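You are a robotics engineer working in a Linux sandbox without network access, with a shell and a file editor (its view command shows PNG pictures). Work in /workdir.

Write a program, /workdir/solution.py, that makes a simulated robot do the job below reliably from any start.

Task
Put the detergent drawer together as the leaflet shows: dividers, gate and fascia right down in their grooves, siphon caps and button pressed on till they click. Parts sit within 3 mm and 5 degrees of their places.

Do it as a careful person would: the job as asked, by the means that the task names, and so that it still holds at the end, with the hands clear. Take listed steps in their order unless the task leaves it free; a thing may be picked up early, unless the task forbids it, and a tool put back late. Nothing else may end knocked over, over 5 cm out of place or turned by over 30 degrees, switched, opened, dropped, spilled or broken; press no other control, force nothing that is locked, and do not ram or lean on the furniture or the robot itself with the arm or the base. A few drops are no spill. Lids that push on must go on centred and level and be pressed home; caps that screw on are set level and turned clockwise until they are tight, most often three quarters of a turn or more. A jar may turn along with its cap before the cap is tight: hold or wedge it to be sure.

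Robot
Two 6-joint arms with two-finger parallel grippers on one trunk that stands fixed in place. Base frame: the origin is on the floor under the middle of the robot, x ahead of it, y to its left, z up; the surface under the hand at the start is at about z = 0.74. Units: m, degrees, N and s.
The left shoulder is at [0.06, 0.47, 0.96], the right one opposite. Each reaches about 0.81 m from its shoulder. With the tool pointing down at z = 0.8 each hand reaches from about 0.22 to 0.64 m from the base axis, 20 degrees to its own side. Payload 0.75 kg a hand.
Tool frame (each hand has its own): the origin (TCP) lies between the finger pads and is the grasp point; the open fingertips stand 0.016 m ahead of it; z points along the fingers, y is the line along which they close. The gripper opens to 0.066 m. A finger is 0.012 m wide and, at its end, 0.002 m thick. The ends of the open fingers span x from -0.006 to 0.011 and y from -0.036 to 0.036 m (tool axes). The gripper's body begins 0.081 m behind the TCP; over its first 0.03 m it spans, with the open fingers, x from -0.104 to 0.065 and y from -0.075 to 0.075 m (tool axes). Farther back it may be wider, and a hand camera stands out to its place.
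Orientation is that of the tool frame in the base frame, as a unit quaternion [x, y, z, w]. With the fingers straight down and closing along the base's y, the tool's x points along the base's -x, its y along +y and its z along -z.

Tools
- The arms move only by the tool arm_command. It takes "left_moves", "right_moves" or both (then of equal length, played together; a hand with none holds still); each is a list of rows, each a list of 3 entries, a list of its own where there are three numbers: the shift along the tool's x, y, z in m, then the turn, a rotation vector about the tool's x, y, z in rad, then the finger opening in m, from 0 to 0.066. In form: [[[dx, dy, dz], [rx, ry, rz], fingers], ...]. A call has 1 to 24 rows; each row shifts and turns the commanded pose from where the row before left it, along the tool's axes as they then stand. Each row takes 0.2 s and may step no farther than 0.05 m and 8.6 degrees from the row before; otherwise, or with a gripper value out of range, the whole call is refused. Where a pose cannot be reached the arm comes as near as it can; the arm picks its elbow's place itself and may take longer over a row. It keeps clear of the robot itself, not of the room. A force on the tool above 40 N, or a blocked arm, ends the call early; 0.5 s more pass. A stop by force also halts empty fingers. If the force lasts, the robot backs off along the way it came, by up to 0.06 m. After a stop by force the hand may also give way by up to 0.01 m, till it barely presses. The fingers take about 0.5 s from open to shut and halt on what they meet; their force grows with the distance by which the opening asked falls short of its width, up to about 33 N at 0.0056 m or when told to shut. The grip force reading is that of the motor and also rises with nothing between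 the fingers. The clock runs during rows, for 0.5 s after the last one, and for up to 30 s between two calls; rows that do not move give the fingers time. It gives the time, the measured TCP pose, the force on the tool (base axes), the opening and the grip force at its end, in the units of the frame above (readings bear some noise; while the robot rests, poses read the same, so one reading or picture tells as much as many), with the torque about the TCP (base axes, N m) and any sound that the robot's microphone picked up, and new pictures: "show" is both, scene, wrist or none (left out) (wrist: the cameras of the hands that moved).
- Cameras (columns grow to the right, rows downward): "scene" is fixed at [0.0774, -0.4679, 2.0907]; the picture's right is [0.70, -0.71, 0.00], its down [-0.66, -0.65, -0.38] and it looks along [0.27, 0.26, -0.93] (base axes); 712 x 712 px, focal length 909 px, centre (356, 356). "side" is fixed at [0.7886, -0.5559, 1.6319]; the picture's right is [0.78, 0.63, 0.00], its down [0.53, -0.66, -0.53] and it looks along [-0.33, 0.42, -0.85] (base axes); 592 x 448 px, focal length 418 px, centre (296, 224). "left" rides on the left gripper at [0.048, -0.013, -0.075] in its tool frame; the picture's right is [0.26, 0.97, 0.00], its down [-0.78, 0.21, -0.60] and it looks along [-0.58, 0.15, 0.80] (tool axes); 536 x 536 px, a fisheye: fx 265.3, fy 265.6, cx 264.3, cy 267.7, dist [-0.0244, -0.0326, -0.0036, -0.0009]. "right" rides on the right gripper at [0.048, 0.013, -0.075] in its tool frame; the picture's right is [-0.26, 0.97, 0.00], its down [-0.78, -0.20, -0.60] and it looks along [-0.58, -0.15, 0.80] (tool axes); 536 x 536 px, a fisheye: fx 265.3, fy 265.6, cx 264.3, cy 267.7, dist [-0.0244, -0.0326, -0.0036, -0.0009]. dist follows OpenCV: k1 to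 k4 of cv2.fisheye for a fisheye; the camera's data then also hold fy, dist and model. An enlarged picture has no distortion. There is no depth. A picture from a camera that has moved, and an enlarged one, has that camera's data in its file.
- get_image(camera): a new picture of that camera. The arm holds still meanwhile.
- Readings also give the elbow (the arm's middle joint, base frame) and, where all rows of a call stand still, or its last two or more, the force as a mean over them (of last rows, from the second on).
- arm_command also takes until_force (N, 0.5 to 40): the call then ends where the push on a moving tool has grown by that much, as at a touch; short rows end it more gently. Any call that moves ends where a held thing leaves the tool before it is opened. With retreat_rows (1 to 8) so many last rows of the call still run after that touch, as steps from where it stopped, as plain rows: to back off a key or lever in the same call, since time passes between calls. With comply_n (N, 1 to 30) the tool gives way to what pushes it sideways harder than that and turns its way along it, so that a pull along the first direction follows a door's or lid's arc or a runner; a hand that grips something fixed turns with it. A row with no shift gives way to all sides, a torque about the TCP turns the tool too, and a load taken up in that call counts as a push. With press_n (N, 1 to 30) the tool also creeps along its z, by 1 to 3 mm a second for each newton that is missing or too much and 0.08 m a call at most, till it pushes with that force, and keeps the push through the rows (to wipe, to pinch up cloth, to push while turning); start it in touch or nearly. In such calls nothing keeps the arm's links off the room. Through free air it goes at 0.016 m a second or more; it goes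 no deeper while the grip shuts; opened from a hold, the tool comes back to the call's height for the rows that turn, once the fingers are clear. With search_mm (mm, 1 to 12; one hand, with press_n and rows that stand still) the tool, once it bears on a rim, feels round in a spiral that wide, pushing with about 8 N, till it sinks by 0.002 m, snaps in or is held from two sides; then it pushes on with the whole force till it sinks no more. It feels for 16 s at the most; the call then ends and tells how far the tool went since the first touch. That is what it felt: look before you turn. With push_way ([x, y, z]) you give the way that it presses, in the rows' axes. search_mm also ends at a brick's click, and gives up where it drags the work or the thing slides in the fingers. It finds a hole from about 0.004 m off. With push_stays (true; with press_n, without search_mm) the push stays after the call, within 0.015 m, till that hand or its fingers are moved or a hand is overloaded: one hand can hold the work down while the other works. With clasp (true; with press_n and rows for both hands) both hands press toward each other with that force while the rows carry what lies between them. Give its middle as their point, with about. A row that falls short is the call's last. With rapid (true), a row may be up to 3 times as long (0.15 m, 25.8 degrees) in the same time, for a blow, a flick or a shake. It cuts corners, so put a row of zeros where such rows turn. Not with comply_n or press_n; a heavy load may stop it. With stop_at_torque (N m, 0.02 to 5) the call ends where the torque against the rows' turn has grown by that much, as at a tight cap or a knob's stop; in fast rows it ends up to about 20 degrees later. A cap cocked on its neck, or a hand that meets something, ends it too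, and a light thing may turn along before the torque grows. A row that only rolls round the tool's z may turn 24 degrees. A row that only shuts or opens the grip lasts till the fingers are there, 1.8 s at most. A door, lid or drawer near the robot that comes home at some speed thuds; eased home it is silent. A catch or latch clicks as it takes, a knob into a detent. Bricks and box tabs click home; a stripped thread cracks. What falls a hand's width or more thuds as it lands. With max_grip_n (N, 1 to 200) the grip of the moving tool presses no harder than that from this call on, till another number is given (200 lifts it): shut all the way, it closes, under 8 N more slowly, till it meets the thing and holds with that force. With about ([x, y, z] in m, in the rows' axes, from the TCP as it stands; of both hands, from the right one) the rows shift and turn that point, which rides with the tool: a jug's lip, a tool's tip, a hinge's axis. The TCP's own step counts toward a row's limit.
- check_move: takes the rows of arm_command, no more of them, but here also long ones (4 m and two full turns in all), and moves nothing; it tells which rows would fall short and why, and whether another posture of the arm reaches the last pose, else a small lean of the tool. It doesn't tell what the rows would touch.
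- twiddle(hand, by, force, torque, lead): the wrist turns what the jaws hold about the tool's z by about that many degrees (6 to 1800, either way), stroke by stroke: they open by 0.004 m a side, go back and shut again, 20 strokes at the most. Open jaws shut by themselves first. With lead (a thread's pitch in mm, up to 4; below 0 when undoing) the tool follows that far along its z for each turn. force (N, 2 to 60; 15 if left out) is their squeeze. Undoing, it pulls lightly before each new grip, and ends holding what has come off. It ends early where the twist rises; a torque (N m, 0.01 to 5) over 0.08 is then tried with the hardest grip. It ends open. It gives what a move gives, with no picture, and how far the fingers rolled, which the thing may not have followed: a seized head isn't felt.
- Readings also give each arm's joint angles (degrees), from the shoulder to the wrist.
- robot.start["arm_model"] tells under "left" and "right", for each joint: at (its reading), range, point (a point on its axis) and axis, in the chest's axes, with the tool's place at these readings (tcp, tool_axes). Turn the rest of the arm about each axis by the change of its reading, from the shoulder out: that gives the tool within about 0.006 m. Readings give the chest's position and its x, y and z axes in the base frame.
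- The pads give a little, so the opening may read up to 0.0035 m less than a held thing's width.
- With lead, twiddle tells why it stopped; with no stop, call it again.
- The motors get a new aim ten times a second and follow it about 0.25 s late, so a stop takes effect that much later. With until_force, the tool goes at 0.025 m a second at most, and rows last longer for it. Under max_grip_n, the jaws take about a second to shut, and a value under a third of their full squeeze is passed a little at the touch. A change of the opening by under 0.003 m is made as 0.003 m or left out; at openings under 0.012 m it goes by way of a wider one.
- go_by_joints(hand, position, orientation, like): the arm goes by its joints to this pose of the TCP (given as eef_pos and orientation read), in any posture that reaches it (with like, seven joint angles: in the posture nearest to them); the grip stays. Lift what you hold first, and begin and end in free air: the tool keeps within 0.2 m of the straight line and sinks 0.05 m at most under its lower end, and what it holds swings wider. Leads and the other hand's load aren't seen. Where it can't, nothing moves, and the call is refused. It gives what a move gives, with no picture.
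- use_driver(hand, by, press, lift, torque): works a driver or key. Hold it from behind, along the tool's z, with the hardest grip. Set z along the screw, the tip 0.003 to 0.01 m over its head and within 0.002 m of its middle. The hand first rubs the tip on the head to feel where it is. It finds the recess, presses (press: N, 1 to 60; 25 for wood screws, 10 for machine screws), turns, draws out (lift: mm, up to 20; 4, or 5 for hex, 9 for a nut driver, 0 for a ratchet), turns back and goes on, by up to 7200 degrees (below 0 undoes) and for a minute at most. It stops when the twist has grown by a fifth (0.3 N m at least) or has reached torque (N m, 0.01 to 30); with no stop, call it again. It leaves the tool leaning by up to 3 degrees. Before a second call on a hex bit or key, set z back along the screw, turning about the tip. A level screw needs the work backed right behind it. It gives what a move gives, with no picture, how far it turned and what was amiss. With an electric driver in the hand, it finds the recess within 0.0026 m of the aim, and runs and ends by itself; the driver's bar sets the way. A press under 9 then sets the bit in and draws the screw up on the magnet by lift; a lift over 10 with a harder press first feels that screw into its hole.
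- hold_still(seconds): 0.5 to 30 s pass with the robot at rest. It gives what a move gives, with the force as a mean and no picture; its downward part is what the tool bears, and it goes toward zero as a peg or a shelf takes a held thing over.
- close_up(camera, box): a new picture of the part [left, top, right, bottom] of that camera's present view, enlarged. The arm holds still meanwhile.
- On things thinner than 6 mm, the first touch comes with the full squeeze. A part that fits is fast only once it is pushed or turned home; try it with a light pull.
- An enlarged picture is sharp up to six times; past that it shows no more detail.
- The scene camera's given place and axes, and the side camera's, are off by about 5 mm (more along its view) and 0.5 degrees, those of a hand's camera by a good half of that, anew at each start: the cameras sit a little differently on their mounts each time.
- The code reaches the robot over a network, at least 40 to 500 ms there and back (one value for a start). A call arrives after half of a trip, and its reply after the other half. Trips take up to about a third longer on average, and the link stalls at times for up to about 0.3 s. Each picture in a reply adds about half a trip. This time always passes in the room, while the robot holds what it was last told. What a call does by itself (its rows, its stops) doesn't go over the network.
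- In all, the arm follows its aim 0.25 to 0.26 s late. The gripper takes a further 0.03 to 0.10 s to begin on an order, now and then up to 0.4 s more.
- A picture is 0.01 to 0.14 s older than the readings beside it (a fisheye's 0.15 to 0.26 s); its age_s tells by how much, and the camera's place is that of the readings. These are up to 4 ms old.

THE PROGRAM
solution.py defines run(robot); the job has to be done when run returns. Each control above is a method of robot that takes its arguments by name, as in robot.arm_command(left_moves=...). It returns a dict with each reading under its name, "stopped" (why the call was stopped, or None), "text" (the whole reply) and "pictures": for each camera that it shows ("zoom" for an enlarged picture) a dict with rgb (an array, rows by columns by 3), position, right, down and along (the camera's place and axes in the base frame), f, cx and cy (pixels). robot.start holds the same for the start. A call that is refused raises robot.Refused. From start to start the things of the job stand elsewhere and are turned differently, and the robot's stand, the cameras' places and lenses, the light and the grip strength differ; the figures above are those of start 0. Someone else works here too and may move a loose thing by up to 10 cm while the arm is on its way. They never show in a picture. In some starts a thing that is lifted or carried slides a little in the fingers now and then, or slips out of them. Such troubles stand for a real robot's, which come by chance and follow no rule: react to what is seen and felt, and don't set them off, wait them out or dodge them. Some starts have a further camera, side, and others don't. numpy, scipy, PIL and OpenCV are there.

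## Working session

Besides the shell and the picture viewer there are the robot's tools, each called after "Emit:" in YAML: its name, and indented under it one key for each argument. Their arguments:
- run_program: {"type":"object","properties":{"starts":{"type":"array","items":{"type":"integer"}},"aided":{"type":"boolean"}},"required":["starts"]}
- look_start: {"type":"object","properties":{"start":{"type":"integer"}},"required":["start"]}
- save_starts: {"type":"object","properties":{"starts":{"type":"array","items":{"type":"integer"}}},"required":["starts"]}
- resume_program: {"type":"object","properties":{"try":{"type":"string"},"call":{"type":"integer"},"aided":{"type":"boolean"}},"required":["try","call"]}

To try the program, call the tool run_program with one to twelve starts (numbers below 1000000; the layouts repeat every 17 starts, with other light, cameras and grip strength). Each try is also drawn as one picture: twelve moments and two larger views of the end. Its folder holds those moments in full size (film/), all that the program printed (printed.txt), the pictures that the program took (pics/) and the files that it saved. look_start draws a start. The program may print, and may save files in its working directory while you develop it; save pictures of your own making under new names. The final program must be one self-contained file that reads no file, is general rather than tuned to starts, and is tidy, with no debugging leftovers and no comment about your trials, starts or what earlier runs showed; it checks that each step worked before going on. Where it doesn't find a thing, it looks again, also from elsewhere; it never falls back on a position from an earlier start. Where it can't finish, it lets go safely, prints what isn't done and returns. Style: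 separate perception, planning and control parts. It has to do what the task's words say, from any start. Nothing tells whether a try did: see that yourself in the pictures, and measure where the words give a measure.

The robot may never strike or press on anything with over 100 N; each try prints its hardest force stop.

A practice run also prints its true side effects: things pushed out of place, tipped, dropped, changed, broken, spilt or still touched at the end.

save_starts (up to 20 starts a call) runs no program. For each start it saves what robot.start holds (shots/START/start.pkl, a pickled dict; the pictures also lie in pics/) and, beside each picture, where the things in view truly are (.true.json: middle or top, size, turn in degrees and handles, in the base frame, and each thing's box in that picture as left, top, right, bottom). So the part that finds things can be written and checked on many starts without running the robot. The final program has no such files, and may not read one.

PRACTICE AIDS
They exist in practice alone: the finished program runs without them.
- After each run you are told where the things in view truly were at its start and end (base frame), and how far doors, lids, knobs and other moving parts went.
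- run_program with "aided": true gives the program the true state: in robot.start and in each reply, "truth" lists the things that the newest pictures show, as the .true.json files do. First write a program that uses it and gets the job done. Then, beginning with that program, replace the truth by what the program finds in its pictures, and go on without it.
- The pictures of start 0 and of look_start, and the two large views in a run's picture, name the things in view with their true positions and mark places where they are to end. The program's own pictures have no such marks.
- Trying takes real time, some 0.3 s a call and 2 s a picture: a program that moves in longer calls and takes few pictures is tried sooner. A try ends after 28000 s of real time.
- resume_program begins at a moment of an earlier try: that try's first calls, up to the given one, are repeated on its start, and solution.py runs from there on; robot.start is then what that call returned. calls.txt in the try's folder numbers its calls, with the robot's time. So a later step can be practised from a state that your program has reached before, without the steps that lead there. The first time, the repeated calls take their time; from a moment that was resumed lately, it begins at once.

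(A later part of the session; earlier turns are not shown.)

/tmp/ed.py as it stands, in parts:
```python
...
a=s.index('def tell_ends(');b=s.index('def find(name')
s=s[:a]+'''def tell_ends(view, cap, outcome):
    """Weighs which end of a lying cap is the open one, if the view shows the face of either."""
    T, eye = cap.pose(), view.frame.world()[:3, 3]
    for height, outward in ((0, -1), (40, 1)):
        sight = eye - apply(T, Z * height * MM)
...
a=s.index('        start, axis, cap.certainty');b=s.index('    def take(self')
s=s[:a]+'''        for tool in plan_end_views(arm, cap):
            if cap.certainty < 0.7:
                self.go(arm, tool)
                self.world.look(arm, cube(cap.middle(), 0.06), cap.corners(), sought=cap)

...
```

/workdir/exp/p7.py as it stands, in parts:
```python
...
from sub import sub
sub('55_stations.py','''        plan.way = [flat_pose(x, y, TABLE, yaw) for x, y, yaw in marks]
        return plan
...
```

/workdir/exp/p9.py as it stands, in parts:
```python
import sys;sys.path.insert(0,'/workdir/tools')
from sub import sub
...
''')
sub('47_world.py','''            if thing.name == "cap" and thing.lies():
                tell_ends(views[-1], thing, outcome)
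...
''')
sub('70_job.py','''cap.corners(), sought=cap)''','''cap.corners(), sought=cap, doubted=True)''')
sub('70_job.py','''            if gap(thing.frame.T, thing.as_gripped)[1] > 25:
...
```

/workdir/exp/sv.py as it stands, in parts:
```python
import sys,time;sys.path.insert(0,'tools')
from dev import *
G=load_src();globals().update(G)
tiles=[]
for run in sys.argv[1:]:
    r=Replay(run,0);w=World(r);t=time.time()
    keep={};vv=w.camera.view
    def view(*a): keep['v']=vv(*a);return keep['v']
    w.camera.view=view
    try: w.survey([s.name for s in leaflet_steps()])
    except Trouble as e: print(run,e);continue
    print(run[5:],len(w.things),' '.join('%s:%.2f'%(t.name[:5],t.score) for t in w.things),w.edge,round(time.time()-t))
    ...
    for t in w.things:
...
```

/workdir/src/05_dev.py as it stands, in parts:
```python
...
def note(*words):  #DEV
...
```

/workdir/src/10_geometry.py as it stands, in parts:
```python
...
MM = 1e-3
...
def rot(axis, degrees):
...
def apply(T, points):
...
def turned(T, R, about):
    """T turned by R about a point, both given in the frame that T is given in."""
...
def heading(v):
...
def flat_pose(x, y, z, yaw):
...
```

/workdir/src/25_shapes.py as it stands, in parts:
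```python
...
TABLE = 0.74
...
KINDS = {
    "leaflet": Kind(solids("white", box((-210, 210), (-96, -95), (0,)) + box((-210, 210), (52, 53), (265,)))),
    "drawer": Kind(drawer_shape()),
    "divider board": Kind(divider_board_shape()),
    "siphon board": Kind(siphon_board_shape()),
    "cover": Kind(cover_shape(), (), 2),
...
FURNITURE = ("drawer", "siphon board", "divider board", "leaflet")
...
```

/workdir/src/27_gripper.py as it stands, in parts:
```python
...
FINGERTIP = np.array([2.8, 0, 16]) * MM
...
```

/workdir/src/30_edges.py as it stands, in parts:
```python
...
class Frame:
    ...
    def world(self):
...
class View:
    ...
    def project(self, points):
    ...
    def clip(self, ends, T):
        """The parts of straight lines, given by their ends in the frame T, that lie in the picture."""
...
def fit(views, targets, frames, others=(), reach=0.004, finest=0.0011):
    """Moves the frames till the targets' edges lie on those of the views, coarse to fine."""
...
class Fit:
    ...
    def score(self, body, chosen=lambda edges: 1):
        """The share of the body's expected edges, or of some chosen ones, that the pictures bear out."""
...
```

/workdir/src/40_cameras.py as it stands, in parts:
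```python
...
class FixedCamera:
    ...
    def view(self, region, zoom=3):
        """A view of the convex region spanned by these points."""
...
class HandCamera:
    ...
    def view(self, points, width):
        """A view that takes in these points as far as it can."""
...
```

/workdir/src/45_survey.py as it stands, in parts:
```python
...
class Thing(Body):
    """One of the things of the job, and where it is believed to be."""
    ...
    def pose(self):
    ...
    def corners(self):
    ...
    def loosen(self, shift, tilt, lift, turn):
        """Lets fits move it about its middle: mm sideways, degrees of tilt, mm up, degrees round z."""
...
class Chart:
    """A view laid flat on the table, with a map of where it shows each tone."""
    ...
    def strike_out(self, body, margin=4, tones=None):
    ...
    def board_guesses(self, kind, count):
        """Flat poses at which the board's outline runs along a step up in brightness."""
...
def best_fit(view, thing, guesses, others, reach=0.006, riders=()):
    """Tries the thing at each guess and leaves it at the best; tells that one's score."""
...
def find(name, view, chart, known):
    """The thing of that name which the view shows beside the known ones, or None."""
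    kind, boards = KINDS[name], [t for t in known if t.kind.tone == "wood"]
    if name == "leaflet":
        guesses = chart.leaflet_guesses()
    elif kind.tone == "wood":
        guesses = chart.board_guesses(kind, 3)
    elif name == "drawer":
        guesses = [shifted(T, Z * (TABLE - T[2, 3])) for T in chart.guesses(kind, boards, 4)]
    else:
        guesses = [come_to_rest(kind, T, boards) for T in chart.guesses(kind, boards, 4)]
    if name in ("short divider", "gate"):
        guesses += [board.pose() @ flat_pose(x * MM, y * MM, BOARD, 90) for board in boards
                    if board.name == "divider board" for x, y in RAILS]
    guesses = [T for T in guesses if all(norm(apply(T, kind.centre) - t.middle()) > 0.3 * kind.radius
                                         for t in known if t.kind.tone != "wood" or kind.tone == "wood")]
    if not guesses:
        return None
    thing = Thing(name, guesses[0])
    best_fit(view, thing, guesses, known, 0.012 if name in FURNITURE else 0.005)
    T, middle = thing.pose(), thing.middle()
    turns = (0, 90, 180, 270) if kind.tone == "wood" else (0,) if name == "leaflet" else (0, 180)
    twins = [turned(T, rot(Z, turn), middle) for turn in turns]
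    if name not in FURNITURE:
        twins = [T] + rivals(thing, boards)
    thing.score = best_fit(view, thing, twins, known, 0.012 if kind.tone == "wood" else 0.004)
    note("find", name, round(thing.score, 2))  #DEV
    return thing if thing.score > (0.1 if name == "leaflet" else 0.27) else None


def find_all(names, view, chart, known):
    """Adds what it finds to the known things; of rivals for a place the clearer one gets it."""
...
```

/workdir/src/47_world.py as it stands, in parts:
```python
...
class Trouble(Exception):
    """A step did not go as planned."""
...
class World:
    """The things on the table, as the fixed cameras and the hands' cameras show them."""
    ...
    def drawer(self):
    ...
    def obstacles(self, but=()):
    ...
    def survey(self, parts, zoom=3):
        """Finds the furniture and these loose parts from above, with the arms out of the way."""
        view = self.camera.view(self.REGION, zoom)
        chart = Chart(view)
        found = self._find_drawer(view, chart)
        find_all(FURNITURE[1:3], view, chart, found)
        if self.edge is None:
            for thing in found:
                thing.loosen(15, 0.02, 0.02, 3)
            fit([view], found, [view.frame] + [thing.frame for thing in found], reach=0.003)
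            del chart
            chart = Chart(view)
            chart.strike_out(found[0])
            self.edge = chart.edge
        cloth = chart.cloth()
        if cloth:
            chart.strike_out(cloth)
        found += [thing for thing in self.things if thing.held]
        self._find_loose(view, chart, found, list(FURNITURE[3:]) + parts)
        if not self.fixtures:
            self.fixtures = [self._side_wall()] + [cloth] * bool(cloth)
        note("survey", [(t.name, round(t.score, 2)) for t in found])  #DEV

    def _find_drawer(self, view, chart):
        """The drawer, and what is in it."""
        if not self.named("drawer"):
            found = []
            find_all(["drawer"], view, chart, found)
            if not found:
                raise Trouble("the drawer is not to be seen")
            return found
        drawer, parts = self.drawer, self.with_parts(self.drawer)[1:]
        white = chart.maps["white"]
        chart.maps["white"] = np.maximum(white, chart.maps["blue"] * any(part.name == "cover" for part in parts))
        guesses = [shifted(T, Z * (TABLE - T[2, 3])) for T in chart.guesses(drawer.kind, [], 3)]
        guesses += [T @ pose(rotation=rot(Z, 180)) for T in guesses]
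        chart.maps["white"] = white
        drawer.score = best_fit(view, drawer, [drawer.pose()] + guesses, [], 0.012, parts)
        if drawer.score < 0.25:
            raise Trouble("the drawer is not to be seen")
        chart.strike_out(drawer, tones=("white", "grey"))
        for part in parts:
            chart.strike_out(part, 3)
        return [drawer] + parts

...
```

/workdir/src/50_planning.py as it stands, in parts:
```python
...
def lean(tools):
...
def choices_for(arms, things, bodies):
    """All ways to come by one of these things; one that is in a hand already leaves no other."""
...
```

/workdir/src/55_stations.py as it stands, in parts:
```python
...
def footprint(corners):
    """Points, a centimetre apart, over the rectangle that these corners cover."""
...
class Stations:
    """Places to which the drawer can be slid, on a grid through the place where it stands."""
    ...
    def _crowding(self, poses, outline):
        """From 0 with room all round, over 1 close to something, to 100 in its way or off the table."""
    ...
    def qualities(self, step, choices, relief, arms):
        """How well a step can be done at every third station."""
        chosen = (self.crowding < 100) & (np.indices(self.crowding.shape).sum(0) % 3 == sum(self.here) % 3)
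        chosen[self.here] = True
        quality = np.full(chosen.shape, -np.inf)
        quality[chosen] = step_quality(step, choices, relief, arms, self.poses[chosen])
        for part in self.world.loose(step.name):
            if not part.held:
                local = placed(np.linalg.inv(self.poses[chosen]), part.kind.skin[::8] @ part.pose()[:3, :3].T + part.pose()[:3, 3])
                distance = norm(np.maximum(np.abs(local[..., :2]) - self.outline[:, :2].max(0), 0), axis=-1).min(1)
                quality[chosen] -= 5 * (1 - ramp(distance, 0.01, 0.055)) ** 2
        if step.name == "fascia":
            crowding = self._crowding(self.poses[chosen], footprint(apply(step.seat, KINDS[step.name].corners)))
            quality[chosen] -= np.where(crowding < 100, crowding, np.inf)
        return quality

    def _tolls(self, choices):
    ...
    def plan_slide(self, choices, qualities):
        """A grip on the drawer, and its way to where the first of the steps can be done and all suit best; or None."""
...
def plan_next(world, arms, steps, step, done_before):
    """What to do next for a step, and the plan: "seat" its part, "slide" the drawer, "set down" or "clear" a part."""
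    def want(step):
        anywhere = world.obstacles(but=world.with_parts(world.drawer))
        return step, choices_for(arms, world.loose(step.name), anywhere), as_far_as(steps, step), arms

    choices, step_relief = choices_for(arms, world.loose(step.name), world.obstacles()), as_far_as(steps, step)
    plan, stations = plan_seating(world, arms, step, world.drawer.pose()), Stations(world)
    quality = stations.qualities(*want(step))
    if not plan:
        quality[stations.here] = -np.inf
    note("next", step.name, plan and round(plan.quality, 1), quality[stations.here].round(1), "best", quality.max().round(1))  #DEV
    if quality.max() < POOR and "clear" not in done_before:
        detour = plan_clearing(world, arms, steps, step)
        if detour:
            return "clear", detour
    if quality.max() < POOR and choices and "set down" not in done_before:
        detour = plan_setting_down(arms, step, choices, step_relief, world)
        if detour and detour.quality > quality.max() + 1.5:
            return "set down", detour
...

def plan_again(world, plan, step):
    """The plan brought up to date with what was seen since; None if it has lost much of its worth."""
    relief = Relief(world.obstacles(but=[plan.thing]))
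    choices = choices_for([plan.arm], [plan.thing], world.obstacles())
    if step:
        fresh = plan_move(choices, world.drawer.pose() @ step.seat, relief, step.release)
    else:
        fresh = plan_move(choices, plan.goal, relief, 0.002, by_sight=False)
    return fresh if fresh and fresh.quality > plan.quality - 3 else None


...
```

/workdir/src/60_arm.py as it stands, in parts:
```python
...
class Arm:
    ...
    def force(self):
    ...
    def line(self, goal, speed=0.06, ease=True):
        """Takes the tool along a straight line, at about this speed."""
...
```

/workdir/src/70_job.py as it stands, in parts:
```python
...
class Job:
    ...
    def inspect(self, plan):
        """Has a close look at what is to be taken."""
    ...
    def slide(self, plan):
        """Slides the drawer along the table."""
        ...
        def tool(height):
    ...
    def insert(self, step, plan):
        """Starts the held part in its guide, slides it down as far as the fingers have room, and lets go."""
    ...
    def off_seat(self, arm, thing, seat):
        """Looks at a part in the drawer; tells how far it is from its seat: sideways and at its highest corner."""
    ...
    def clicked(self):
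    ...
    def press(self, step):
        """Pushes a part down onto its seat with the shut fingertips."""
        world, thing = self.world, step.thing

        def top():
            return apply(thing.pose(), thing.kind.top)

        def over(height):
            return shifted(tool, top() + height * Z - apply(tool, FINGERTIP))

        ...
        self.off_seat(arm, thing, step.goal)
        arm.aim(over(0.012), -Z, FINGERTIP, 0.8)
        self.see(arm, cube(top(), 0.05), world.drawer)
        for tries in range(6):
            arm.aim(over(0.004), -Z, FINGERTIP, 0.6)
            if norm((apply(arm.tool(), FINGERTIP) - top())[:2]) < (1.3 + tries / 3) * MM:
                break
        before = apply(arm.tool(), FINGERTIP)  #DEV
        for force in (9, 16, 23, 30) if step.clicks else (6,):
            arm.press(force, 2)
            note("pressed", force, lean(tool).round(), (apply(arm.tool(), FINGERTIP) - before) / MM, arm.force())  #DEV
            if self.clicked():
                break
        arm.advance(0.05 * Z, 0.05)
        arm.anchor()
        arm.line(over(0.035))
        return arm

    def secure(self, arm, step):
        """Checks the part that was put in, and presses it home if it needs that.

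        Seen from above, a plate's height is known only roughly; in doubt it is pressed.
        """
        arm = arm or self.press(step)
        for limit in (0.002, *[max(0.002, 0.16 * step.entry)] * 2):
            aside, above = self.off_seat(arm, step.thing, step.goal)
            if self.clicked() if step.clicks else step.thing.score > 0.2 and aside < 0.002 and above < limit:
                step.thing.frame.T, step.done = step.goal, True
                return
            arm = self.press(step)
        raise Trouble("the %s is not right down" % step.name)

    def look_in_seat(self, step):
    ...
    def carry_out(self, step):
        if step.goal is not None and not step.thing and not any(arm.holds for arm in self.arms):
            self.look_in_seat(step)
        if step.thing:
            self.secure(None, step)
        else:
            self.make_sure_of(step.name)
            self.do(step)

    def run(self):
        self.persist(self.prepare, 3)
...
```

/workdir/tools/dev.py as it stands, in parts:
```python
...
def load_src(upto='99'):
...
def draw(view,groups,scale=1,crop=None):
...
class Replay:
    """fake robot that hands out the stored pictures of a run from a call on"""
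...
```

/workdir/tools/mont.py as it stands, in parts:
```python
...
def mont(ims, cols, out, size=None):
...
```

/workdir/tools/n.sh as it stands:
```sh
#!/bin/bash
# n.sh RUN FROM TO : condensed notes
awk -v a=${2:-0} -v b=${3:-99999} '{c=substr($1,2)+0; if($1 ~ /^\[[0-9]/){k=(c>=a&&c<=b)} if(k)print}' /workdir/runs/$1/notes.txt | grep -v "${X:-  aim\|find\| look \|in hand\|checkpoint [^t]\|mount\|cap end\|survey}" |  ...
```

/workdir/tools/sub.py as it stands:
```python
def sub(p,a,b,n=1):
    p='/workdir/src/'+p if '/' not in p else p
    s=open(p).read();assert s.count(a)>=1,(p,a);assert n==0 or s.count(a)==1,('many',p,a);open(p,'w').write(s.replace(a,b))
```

```bash
cd /workdir && rm -f view/a.png view/sv_*; python3 exp/sv.py runs/037_start67 runs/037_start58 && python3 tools/mont.py view/a.png 2 900 view/sv_037_start67.jpg view/sv_037_start58.jpg
```

```text
037_start67 12 drawe:0.58 sipho:0.51 leafl:0.61 cover:0.79 gate:0.57 cap:0.65 cap:0.60 butto:0.57 long :0.56 fasci:0.53 short:0.34 short:0.64 [0.24 0.  ] 12
037_start58 12 drawe:0.43 sipho:0.59 leafl:0.63 cover:0.81 gate:0.44 cap:0.67 cap:0.54 butto:0.43 long :0.72 fasci:0.30 short:0.65 short:0.60 [0.3 0. ] 11
```

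View /workdir/view/a.png

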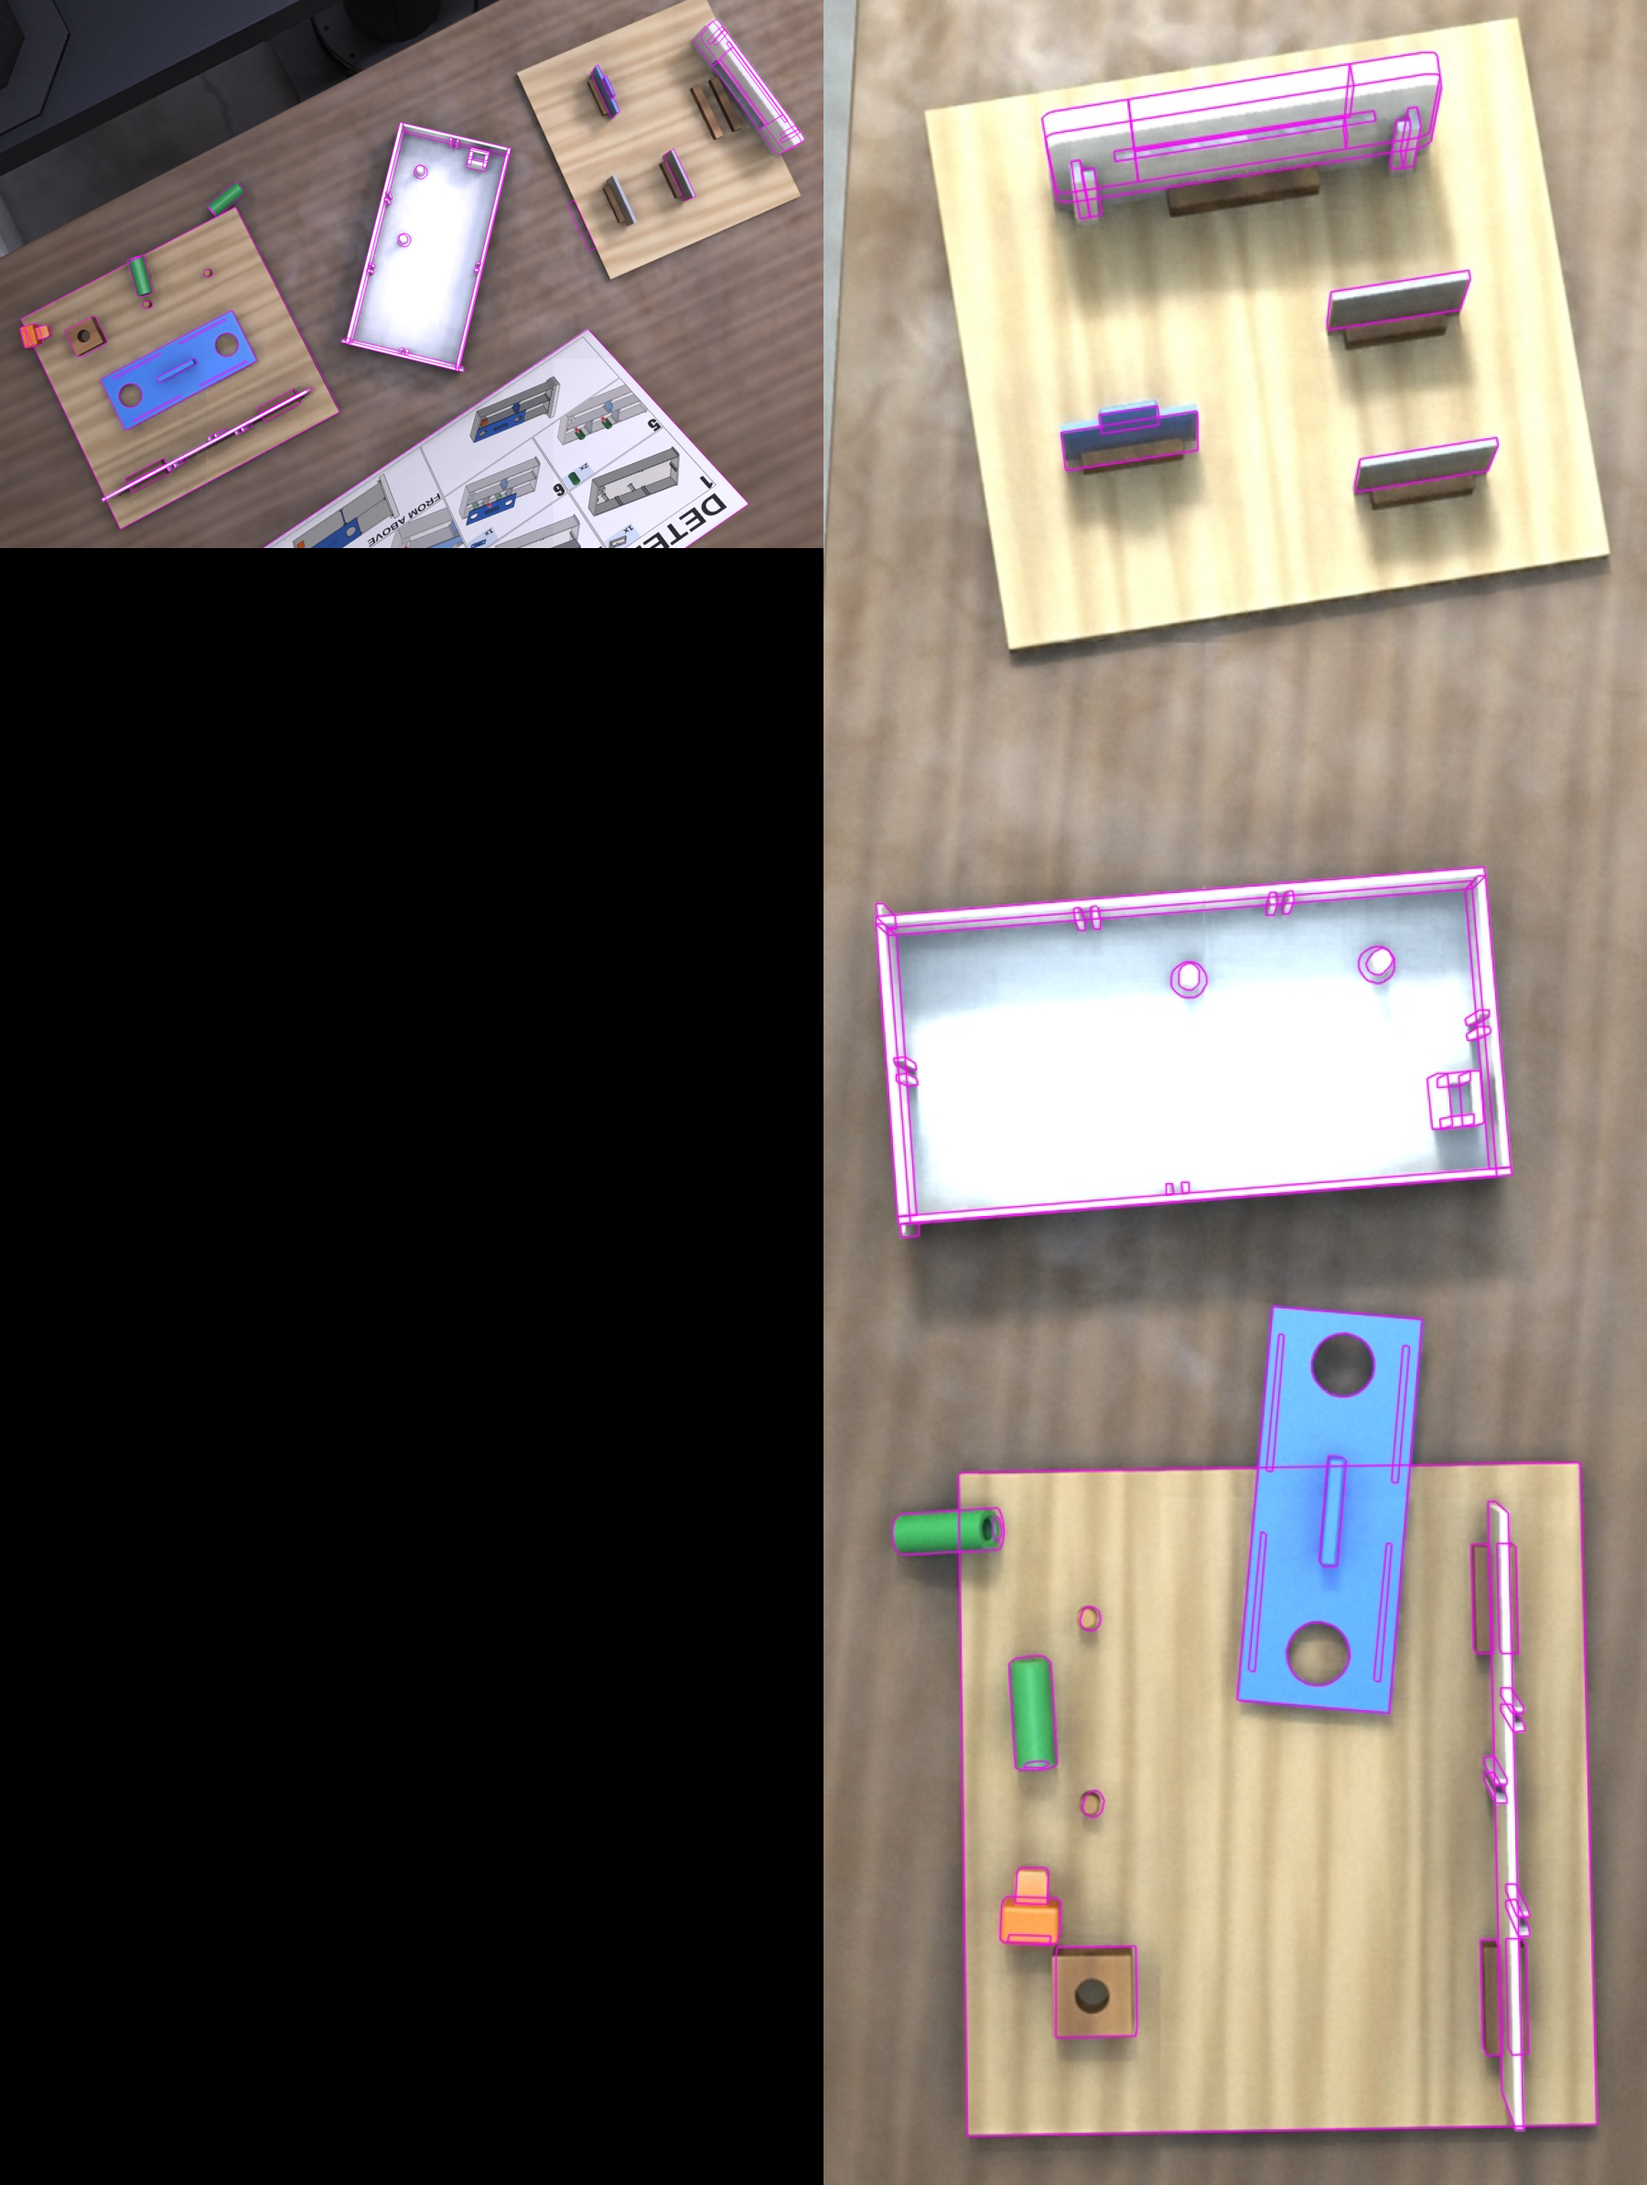

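```bash
cd /workdir && sed -n '/^def divider_board_shape/,/^def /p' src/25_shapes.py | head -14; grep -n "^RAILS" src/*.py; sed -n '/    def cells/,/    def cloth/p' src/45_survey.py; cat > exp/bd.py <<'EOF'
import sys,time;sys.path.insert(0,'tools')
from dev import *
G=load_src();globals().update(G)
for run in sys.argv[1:]:
    r=Replay('runs/'+run,0);w=World(r);v=w.camera.view(w.REGION,3);c=Chart(v)
    known=w._find_drawer(v,c)
    for name in ('siphon board','divider board'):
        for T in c.board_guesses(KINDS[name],4):
            t=Thing(name,T);s=best_fit(v,t,[T],known,.012)
            T1=t.pose();out=[]
            for turn in (0,90,180,270):
                s2=best_fit(v,t,[turned(T1,rot(Z,turn),apply(T1,t.kind.centre))],known,.012);out.append(round(float(s2),2))
            print(run,name,T[:2,3],round(heading(T[:3,0])),'->',T1[:2,3],round(heading(T1[:3,0])),round(s,2),out)
EOF
python3 exp/bd.py 037_start67 037_start58
```

```text
def divider_board_shape():
    rails = [box((x + 1.9 * s, x + 7.9 * s), (y - 20, y + 20), (9, 20)) for x, y in RAILS for s in (-1, 1)]
    rails += [box(xs, (-30, 30), (9, 20)) for xs in ((-60, -51), (-82, -73))]
    return solids("wood", box((-110, 110), (-120, 120), (0, 9))) + solids("peg", *rails)


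def siphon_board_shape():
src/25_shapes.py:87:RAILS = ((5, 50), (70, 50), (38, -60))
    def cells(self, points):
        """Where points show on the chart, as column and row."""
        share = (TABLE + BOARD - self.eye[2]) / np.minimum(points[:, 2:] - self.eye[2], -0.02)
        return (self.eye[:2] + share * (points[:, :2] - self.eye[:2]) - self.LOW) / self.CELL

    def point(self, cell, height):
        flat = np.r_[self.LOW + np.asarray(cell) * self.CELL, TABLE + BOARD]
        return self.eye + (flat - self.eye) * (height - self.eye[2]) / (flat[2] - self.eye[2])

    def strike_out(self, body, margin=4, tones=None):
        corners = apply(body.frame.world(), np.concatenate([solid.corners for solid in body.solids]))
        hull = cv2.convexHull(np.round(self.cells(corners)).astype(np.int32))
        for values in map(self.maps.get, tones or self.maps):
            cv2.fillConvexPoly(values, hull, 0.0)
            cv2.polylines(values, [hull], True, 0.0, 2 * margin)

    def blobs(self, tone, least, count=4):
        """The cells of the largest patches of a tone."""
        mask = cv2.morphologyEx((self.maps[tone] > 0.5).astype(np.uint8), cv2.MORPH_CLOSE, np.ones((5, 5), np.uint8))
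        _, labels, sizes, _ = cv2.connectedComponentsWithStats(mask)
        order = 1 + np.argsort(-sizes[1:, cv2.CC_STAT_AREA])[:count]
        return [np.argwhere(labels == k)[:, ::-1] for k in order if sizes[k, cv2.CC_STAT_AREA] >= least]

    def cloth(self):
037_start67 siphon board [ 0.43 -0.43] 90 -> [ 0.43 -0.43] 90 0.44 [0.44, 0.23, 0.51, 0.23]
037_start67 siphon board [0.45 0.14] 86 -> [0.45 0.14] 85 0.22 [0.21, 0.23, 0.24, 0.23]
037_start67 siphon board [ 0.72 -0.15] 96 -> [ 0.73 -0.14] 98 0.01 [0.01, 0.02, 0.02, 0.01]
037_start67 divider board [0.45 0.13] 86 -> [0.45 0.13] 86 0.18 [0.17, 0.13, 0.24, 0.13]
037_start67 divider board [ 0.43 -0.42] 90 -> [ 0.43 -0.42] 90 0.26 [0.27, 0.1, 0.29, 0.12]
037_start67 divider board [ 0.72 -0.13] 96 -> [ 0.73 -0.13] 97 0.02 [0.02, 0.02, 0.02, 0.03]
037_start67 divider board [ 0.73 -0.25] 96 -> [ 0.74 -0.25] 97 0.02 [0.02, 0.03, 0.02, 0.03]
037_start58 siphon board [ 0.5 -0.3] 94 -> [ 0.5 -0.3] 94 0.5 [0.5, 0.25, 0.59, 0.25]
037_start58 siphon board [0.46 0.28] 102 -> [0.46 0.28] 102 0.12 [0.12, 0.13, 0.12, 0.13]
037_start58 divider board [0.47 0.27] 102 -> [0.46 0.27] 102 0.15 [0.15, 0.11, 0.18, 0.11]
037_start58 divider board [ 0.5  -0.32] 94 -> [ 0.5  -0.32] 94 0.29 [0.29, 0.12, 0.3, 0.13]
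037_start58 divider board [0.45 0.03] 99 -> [0.44 0.03] 100 0.03 [0.04, 0.01, 0.04, 0.01]
```

```bash
cd /workdir && cat > exp/bd2.py <<'EOF'
import sys,time;sys.path.insert(0,'tools')
from dev import *
G=load_src();globals().update(G)
ims=[]
for run,(x,y,yaw) in (('037_start58',(.466,.264,-78)),('037_start67',(.455,.117,-94))):
    r=Replay('runs/'+run,0);w=World(r);v=w.camera.view(w.REGION,3);c=Chart(v)
    known=w._find_drawer(v,c)
    for T in ([g for g in c.board_guesses(KINDS['divider board'],4) if norm(g[:2,3]-(x,y))<.05][0]@pose(rotation=rot(Z,180)),flat_pose(x,y,TABLE,yaw)):
        t=Thing('divider board',T);t.loosen(15,.05,.05,5);o=fit([v],[t],[t.frame],known,.012);print(t.pose()[:2,3],heading(t.pose()[:3,0]),o.score(t))
        im=draw(v,o.groups,2);px=v.project(t.corners())*2;a,b=np.maximum(px.min(0)-60,0).astype(int),(px.max(0)+60).astype(int)
        cv2.imwrite('view/t%d.png'%len(ims),np.clip(im[a[1]:b[1],a[0]:b[0]],0,255).astype(np.uint8));ims.append('view/t%d.png'%len(ims))
mont(ims,4,'view/a.png',480)
EOF
rm -f view/a.png; python3 exp/bd2.py
```

```text
[0.47 0.27] -78.20654838322893 0.17001451960891392
[0.47 0.27] -78.1415630973105 0.1687187848327412
[0.45 0.13] -94.1853585622285 0.2578399013623696
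[0.45 0.13] -94.4210692536936 0.24100353956403625
```

View /workdir/view/a.png

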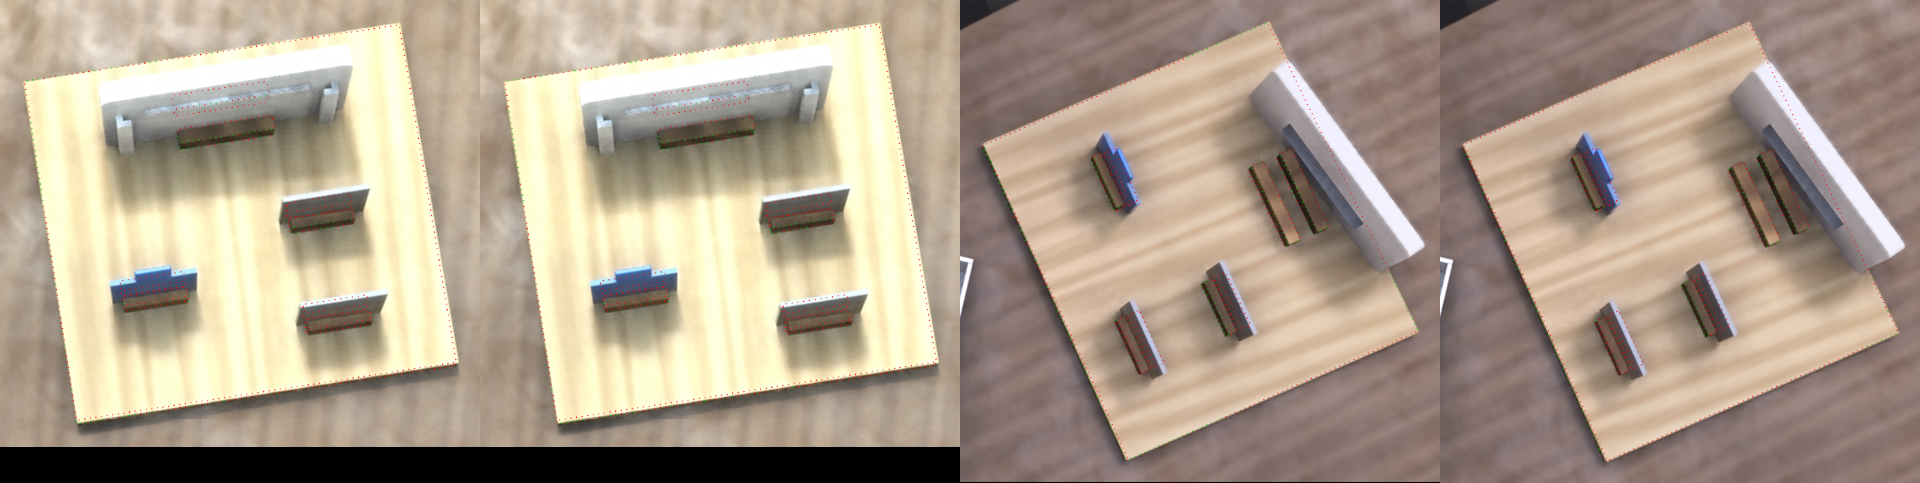

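```bash
cd /workdir && cat > exp/p10.py <<'EOF'
import sys;sys.path.insert(0,'/workdir/tools')
from sub import sub
sub('45_survey.py','''thing.score > (0.1 if name == "leaflet" else 0.27)''','''thing.score > (0.1 if name in FURNITURE[1:] else 0.27)''')
sub('47_world.py','''        chart = Chart(view)
        found = self._find_drawer(view, chart)
        find_all(FURNITURE[1:3], view, chart, found)
        if self.edge is None:
            for thing in found:
                thing.loosen(15, 0.02, 0.02, 3)
            fit([view], found, [view.frame] + [thing.frame for thing in found], reach=0.003)
            del chart
            chart = Chart(view)
            chart.strike_out(found[0])
            self.edge = chart.edge
        cloth = chart.cloth()
''','''        if self.edge is None:
            self._place_camera(view)
        chart = Chart(view)
        found = self._find_drawer(view, chart)
        find_all(FURNITURE[1:3], view, chart, found)
        found += [board for board in self.boards if board.name not in [thing.name for thing in found]]
        self.edge = chart.edge if self.edge is None else self.edge
        cloth = chart.cloth()
''')
sub('47_world.py','''    def _find_drawer(self, view, chart):
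''','''    def _place_camera(self, view):
        """Corrects the fixed camera's pose by the drawer and the boards, which stand flat on the table."""
        chart = Chart(view)
        found = self._find_drawer(view, chart)
        find_all(FURNITURE[1:3], view, chart, found)
        for thing in found:
            thing.loosen(15, 0.02, 0.02, 3)
        fit([view], found, [view.frame] + [thing.frame for thing in found], reach=0.004)

    def _find_drawer(self, view, chart):
''')
# fascia footprint
sub('55_stations.py','''            crowding = self._crowding(self.poses[chosen], footprint(apply(step.seat, KINDS[step.name].corners)))
            quality[chosen] -= np.where(crowding < 100, crowding, np.inf)
        return quality
''','''            quality[chosen] += self.room_for_fascia(step, self.poses[chosen])
        return quality

    def room_for_fascia(self, step, poses):
        """From 0 where the fascia, which juts out and reaches down to the table, has room, to -inf where it has none."""
        crowding = self._crowding(poses, footprint(apply(step.seat, KINDS[step.name].corners)))
        return np.where(crowding < 100, -2 * crowding, -np.inf)
''')
sub('55_stations.py','''    if not plan:
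        quality[stations.here] = -np.inf
''','''    if step.name == "fascia" and stations.room_for_fascia(step, world.drawer.pose()[None]) == -np.inf and done_before.count("slide") < 4:
        plan = None
    if not plan:
        quality[stations.here] = -np.inf
''')
sub('55_stations.py','''def plan_again(world, plan, step):
''','''def plan_freeing(world, arms, step):
    """A way to slide the drawer off whatever may be under its fascia; or None."""
    stations = Stations(world)
    room = stations.room_for_fascia(step, stations.poses) - np.where(stations.crowding < 100, 0, np.inf)
    if room[stations.here] > min(room.max(), 0) - 1:
        return None
    room[stations.here] = -np.inf
    return stations.plan_slide(choices_for(arms, [world.drawer], world.obstacles()), [room])


def plan_again(world, plan, step):
''')
sub('70_job.py','''        if step.thing:
            self.secure(None, step)
''','''        if step.thing:
            plan = step.name == "fascia" and plan_freeing(self.world, self.arms, step)
            if plan:
                self.inspect(plan)
                self.slide(plan)
            self.secure(None, step)
''')
sub('70_job.py','''        """Pushes a part down onto its seat with the shut fingertips."""''','''        """Pushes a part down with the shut fingertips, harder till it is home; tells the arm, and whether it is."""''')
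sub('70_job.py','''        for force in (9, 16, 23, 30) if step.clicks else (6,):
            arm.press(force, 2)
            note("pressed", force, lean(tool).round(), (apply(arm.tool(), FINGERTIP) - before) / MM, arm.force())  #DEV
            if self.clicked():
                break
''','''        for force in (9, 16, 23, 30) if step.clicks else (6, 12, 18):
            arm.press(force, 2)
            proud = (apply(arm.tool(), FINGERTIP) - apply(world.drawer.pose() @ step.goal, thing.kind.top))[2]
            note("pressed", force, lean(tool).round(), (apply(arm.tool(), FINGERTIP) - before) / MM, arm.force(), "proud", round(proud / MM, 1))  #DEV
            home = self.clicked() if step.clicks else proud < 0.004
            if home:
                break
''')
sub('70_job.py','''        arm.line(over(0.035))
        return arm
''','''        arm.line(over(0.035))
        return arm, home
''')
sub('70_job.py','''        Seen from above, a plate's height is known only roughly; in doubt it is pressed.
        """
        arm = arm or self.press(step)
        for limit in (0.002, *[max(0.002, 0.16 * step.entry)] * 2):
            aside, above = self.off_seat(arm, step.thing, step.goal)
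            if self.clicked() if step.clicks else step.thing.score > 0.2 and aside < 0.002 and above < limit:
                step.thing.frame.T, step.done = step.goal, True
                return
            arm = self.press(step)
        raise Trouble("the %s is not right down" % step.name)
''','''        Seen from above, a plate's height is known only roughly; in doubt it is pressed and felt.
        """
        felt_home = False
        for tries in range(3):
            if tries or not arm:
                arm, felt_home = self.press(step)
            aside, above = self.off_seat(arm, step.thing, step.goal)
            looks_home = step.thing.score > 0.2 and aside < 0.002 and above < max(0.002, 0.16 * step.entry * felt_home)
            if self.clicked() if step.clicks else looks_home:
                step.thing.frame.T, step.done = step.goal, True
                return
        raise Trouble("the %s is not right down" % step.name)
''')
EOF
python3 exp/p10.py; export OMP_NUM_THREADS=1 OPENBLAS_NUM_THREADS=1; (python3 exp/sv.py runs/037_start{67,58,52,55,57,60,61,62} > exp/o1.txt 2>&1 &) ; python3 exp/sv.py runs/036_start{50,42} runs/035_start{10,11,12,15} runs/034_start3 runs/036_start39 > exp/o2.txt 2>&1; sleep 10; cat exp/o1.txt exp/o2.txt
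```

```text
037_start67 13 drawe:0.73 sipho:0.54 divid:0.40 leafl:0.58 cover:0.79 gate:0.43 cap:0.60 cap:0.56 butto:0.58 long :0.56 fasci:0.56 short:0.55 short:0.50 [ 0.24 -0.  ] 16
037_start58 13 drawe:0.61 sipho:0.61 divid:0.28 leafl:0.64 cover:0.81 gate:0.50 cap:0.67 cap:0.56 butto:0.43 long :0.72 fasci:0.33 short:0.53 short:0.49 [ 0.3 -0. ] 16
037_start52 13 drawe:0.81 sipho:0.73 divid:0.63 leafl:0.70 cover:0.75 gate:0.68 cap:0.65 cap:0.66 butto:0.66 long :0.81 fasci:0.67 short:0.61 short:0.58 [ 0.29 -0.  ] 15
037_start55 13 drawe:0.78 divid:0.70 sipho:0.68 leafl:0.69 cover:0.71 gate:0.48 cap:0.66 cap:0.76 butto:0.62 long :0.59 fasci:0.59 short:0.47 short:0.42 [0.24 0.  ] 15
037_start57 13 drawe:0.79 sipho:0.77 divid:0.67 leafl:0.69 cover:0.72 gate:0.57 cap:0.82 cap:0.79 butto:0.57 long :0.72 fasci:0.57 short:0.65 short:0.58 [ 0.29 -0.  ] 15
037_start60 13 drawe:0.74 sipho:0.68 divid:0.65 leafl:0.67 cover:0.76 gate:0.55 cap:0.72 cap:0.51 butto:0.63 long :0.67 fasci:0.58 short:0.60 short:0.57 [ 0.25 -0.01] 16
037_start61 13 drawe:0.72 sipho:0.74 divid:0.59 leafl:0.72 cover:0.78 gate:0.64 cap:0.70 cap:0.67 butto:0.49 long :0.72 fasci:0.61 short:0.68 short:0.64 [0.28 0.01] 16
037_start62 13 drawe:0.79 divid:0.59 sipho:0.56 leafl:0.70 cover:0.77 gate:0.65 cap:0.69 cap:0.70 butto:0.49 long :0.71 fasci:0.67 short:0.62 short:0.58 [ 0.29 -0.01] 16
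036_start50 13 drawe:0.74 sipho:0.75 divid:0.62 leafl:0.73 cover:0.76 gate:0.67 cap:0.72 cap:0.69 butto:0.57 long :0.74 fasci:0.65 short:0.51 short:0.46 [ 0.24 -0.  ] 17
036_start42 13 drawe:0.78 divid:0.69 sipho:0.56 leafl:0.69 cover:0.74 gate:0.52 cap:0.77 cap:0.77 butto:0.55 long :0.71 fasci:0.68 short:0.60 short:0.65 [0.19 0.01] 16
035_start10 13 drawe:0.66 sipho:0.65 divid:0.64 leafl:0.62 cover:0.64 gate:0.62 cap:0.72 cap:0.66 butto:0.52 long :0.64 fasci:0.55 short:0.56 short:0.56 [0.29 0.01] 14
035_start11 13 drawe:0.71 divid:0.62 sipho:0.53 leafl:0.65 cover:0.76 gate:0.61 cap:0.74 cap:0.76 butto:0.50 long :0.65 fasci:0.53 short:0.61 short:0.49 [0.29 0.  ] 16
035_start12 13 drawe:0.68 sipho:0.70 divid:0.58 leafl:0.71 cover:0.77 gate:0.52 cap:0.77 cap:0.71 butto:0.51 long :0.69 fasci:0.53 short:0.43 short:0.38 [0.24 0.  ] 17
035_start15 13 drawe:0.76 sipho:0.63 divid:0.61 leafl:0.64 cover:0.84 gate:0.66 cap:0.71 cap:0.73 butto:0.59 long :0.84 fasci:0.60 short:0.59 short:0.57 [ 0.3 -0. ] 15
034_start3 13 drawe:0.74 divid:0.70 sipho:0.63 leafl:0.59 cover:0.75 gate:0.59 cap:0.75 cap:0.72 butto:0.54 fasci:0.73 long :0.73 short:0.64 short:0.67 [0.3  0.01] 16
036_start39 13 drawe:0.62 divid:0.67 sipho:0.63 leafl:0.43 cover:0.70 gate:0.65 cap:0.71 cap:0.70 butto:0.61 fasci:0.76 long :0.69 short:0.62 short:0.65 [ 0.35 -0.01] 15
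```

```bash
cd /workdir && grep -n "TROUBLE" runs/037_start52/notes.txt | cut -c1-100; X=none tools/n.sh 037_start52 425 560 | cut -c1-150 | grep -v " aim \|find [^b]\|in hand \[0\. 0\.\|survey" | head -60
```

```text
448:[434 924s] TROUBLE the button is not where it was
458:[450 964s] TROUBLE the button is not where it was
471:[474 1017s] TROUBLE the button is not where it was
[426 898s] look 134 [ 0.52 -0.14 0.12 0.06 -0.05 0.21] drawe:0.52 sipho:0.74 divid:0.67 cover:0.68 gate:0.63 butto:0.35 long :0.45 fasci:0.51
[426 898s] next button -5.1 -5.1 best -3.7
[430 915s] look 135 [-0. -0.13 0.13 -0.23 -0.32 -0.1 ] drawe:0.50 sipho:0.83 butto:0.28
[430 915s] take button right -4.86 lean 40.0 [ 0. 7.42 29.22] 0.016 0.013
[434 924s] look 136 [-0.62 1.39 -0.02 0.58 -0.11 -0.06] sipho:0.89 butto:0.21
[434 924s] TROUBLE the button is not where it was
[434 924s] checkpoint trouble
[446 938s] find button 0.59
[446 938s] next button -5.7 -5.7 best -5.1
[450 964s] look 137 [-0.51 0. -0.46 -0.06 -0.2 0.07] drawe:0.44 sipho:0.81 butto:0.28
[450 964s] TROUBLE the button is not where it was
[450 964s] checkpoint trouble
[467 979s] find button 0.56
[467 979s] next button -7.2 -7.2 best -6.4
[471 1010s] look 138 [-0.27 -0.58 -0.22 -0.09 -0.25 -0.16] drawe:0.40 cover:0.79 sipho:0.83 butto:0.31
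[471 1010s] take button right -7.24 lean 39.0 [ 0. 7.42 29.22] 0.016 0.013
[474 1017s] look 139 [-0.76 1.33 -0.39 0.57 0.17 0.03] sipho:0.88 butto:0.25
[474 1017s] TROUBLE the button is not where it was
[474 1017s] checkpoint trouble
[491 1032s] find button 0.58
[491 1032s] next button -7.6 -7.6 best -6.4
[494 1060s] look 140 [ 1.41 0.04 0.11 0.04 -0.09 -0. ] drawe:0.41 cover:0.54 gate:0.42 long :0.13 sipho:0.79 divid:0.68 butto:0.47 fasci:0.42
[494 1060s] take button right -7.66 lean 32.0 [ 0. 11.36 23.33] 0.016 0.013
[497 1068s] look 141 [ 0.14 0.34 0.19 0.14 -0.02 -0.04] drawe:0.58 cover:0.59 gate:0.51 sipho:0.80 butto:0.55
[499 1073s] look 142 [ 0.47 0.23 0.3 -0.01 -0. -0.01] drawe:0.60 cover:0.61 gate:0.48 sipho:0.80 butto:0.46
[501 1078s] gripped [ 0.09 0.66 -0.89] 0.014
[504 1081s] look 143 [-0.05 0.15 -0.06 0.18 0.02 -0.01] sipho:0.80 butto:0.60
[506 1091s] checkpoint hover
[508 1091s] in hand [-0.37 0.12 0.28 -0.58 6.19 -0.59]
[508 1091s] look 144 [ 2.03 -3.6 2.41 -0.11 -0.56 -0.18] drawe:0.54 cover:0.71 sipho:0.00 divid:0.11 butto:0.44
[508 1091s] rel [-11.14 3.38 35.02 -11.14 3.38 35.02] 15.9
[511 1096s] look 145 [-1.68 3.57 -1.22 0.06 0.37 0.06] drawe:0.71 cover:0.74 gate:0.39 long :0.56 sipho:0.68 divid:0.82 butto:0.35 fasci:0.54
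[511 1096s] rel [-0.87 1.22 7.59 -0.87 1.22 7.59] 1.7
[515 1103s] look 146 [-0.34 1.23 0.45 0.27 0.13 0.03] drawe:0.71 cover:0.73 gate:0.62 long :0.50 sipho:0.63 divid:0.77 butto:0.24
[515 1103s] rel [-0.08 0.36 2.7 -0.08 0.36 2.7 ] 0.5
[518 1107s] look 147 [-0.06 0.22 0.16 0.04 0.05 0.02] drawe:0.69 cover:0.75 gate:0.61 long :0.59 sipho:0.60 divid:0.79 butto:0.44 fasci:0.50
[518 1107s] rel [-0.22 0.36 -0.65 -0.22 0.36 -0.65] 0.5
[521 1111s] look 148 [-0.03 0.44 -0.68 -0.02 -0.04 -0.02] drawe:0.55 cover:0.49 gate:0.52 long :0.28 sipho:0.63 divid:0.79 butto:0.31 fasci:0.50
[521 1111s] rel [ 0.26 -0.14 -0.12 0.26 -0.14 -0.12] 0.4
[525 1117s] look 149 [-0.31 -0.25 -0.41 -0.27 0.12 0.07] drawe:0.71 cover:0.77 long :0.40 sipho:0.72 butto:0.38
[525 1117s] rel [-2.58 3.93 30.91 -2.58 3.93 30.91] 5.6
[528 1122s] look 150 [ 0.19 0.34 0.32 0.1 -0.01 -0.17] drawe:0.72 cover:0.79 gate:0.52 long :0.54 sipho:0.62 divid:0.82 butto:0.28
[528 1122s] rel [-0.97 1.65 9.42 -0.97 1.65 9.42] 2.4
[532 1129s] look 151 [-0.04 0.24 0.52 0.14 -0.08 0.04] drawe:0.71 cover:0.79 gate:0.66 long :0.51 sipho:0.64 divid:0.78 butto:0.60
[532 1129s] rel [ 0.55 -0.25 2.25 0.55 -0.25 2.25] 0.8
[535 1133s] look 152 [ 0.15 0.3 0.01 -0.01 0.04 -0.03] drawe:0.71 cover:0.79 gate:0.66 long :0.59 sipho:0.64 divid:0.79 butto:0.16
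[535 1133s] rel [ 0.49 1.1 -1.07 0.49 1.1 -1.07] 1.6
[538 1136s] look 153 [-0.17 -0.14 -0.06 0.1 0.05 0.01] drawe:0.73 cover:0.78 gate:0.63 long :0.61 sipho:0.61 divid:0.80 butto:0.28 fasci:0.55
[538 1136s] rel [ 0.66 0.55 -0.79 0.66 0.55 -0.79] 0.9
[542 1143s] look 154 [-0.04 0.81 0.39 -0. 0.08 -0.11] drawe:0.71 cover:0.77 long :0.30 sipho:0.60 divid:0.72 butto:0.27
[542 1143s] rel [ 1.21 -0.17 29.21 1.21 -0.17 29.21] 1.7
[545 1148s] look 155 [-0.01 -0.38 -0.05 -0.1 0.04 0.04] drawe:0.69 cover:0.79 gate:0.60 long :0.53 sipho:0.63 divid:0.80 butto:0.61
[545 1148s] rel [0.72 0.56 8.29 0.72 0.56 8.29] 1.7
[548 1152s] look 156 [-0.1 -0.24 -0.2 0.01 -0.12 -0.02] drawe:0.75 cover:0.77 gate:0.63 long :0.52 sipho:0.65 divid:0.79 butto:0.55 fasci:0.55
[548 1152s] rel [-0.7 2.09 3.2 -0.7 2.09 3.2 ] 0.6
[551 1156s] look 157 [-0.12 -0.21 -0.15 -0.09 -0.02 0.06] drawe:0.71 cover:0.77 gate:0.62 long :0.59 sipho:0.78 divid:0.80 butto:0.56 fasci:0.46
[551 1156s] rel [-1.16 2.16 0.23 -1.16 2.16 0.23] 0.9
[554 1160s] look 158 [ 0.21 -0.04 0.23 0.08 0.01 0.04] drawe:0.71 cover:0.75 long :0.53 sipho:0.59 divid:0.78 butto:0.33 fasci:0.69
[554 1160s] rel [-1.22 2.43 0.15 -1.22 2.43 0.15] 1.1
[558 1167s] look 159 [-0.59 -0.35 -0.36 -0.2 -0.01 -0. ] drawe:0.78 cover:0.79 long :0.29 sipho:0.75 divid:0.67 butto:0.33
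```

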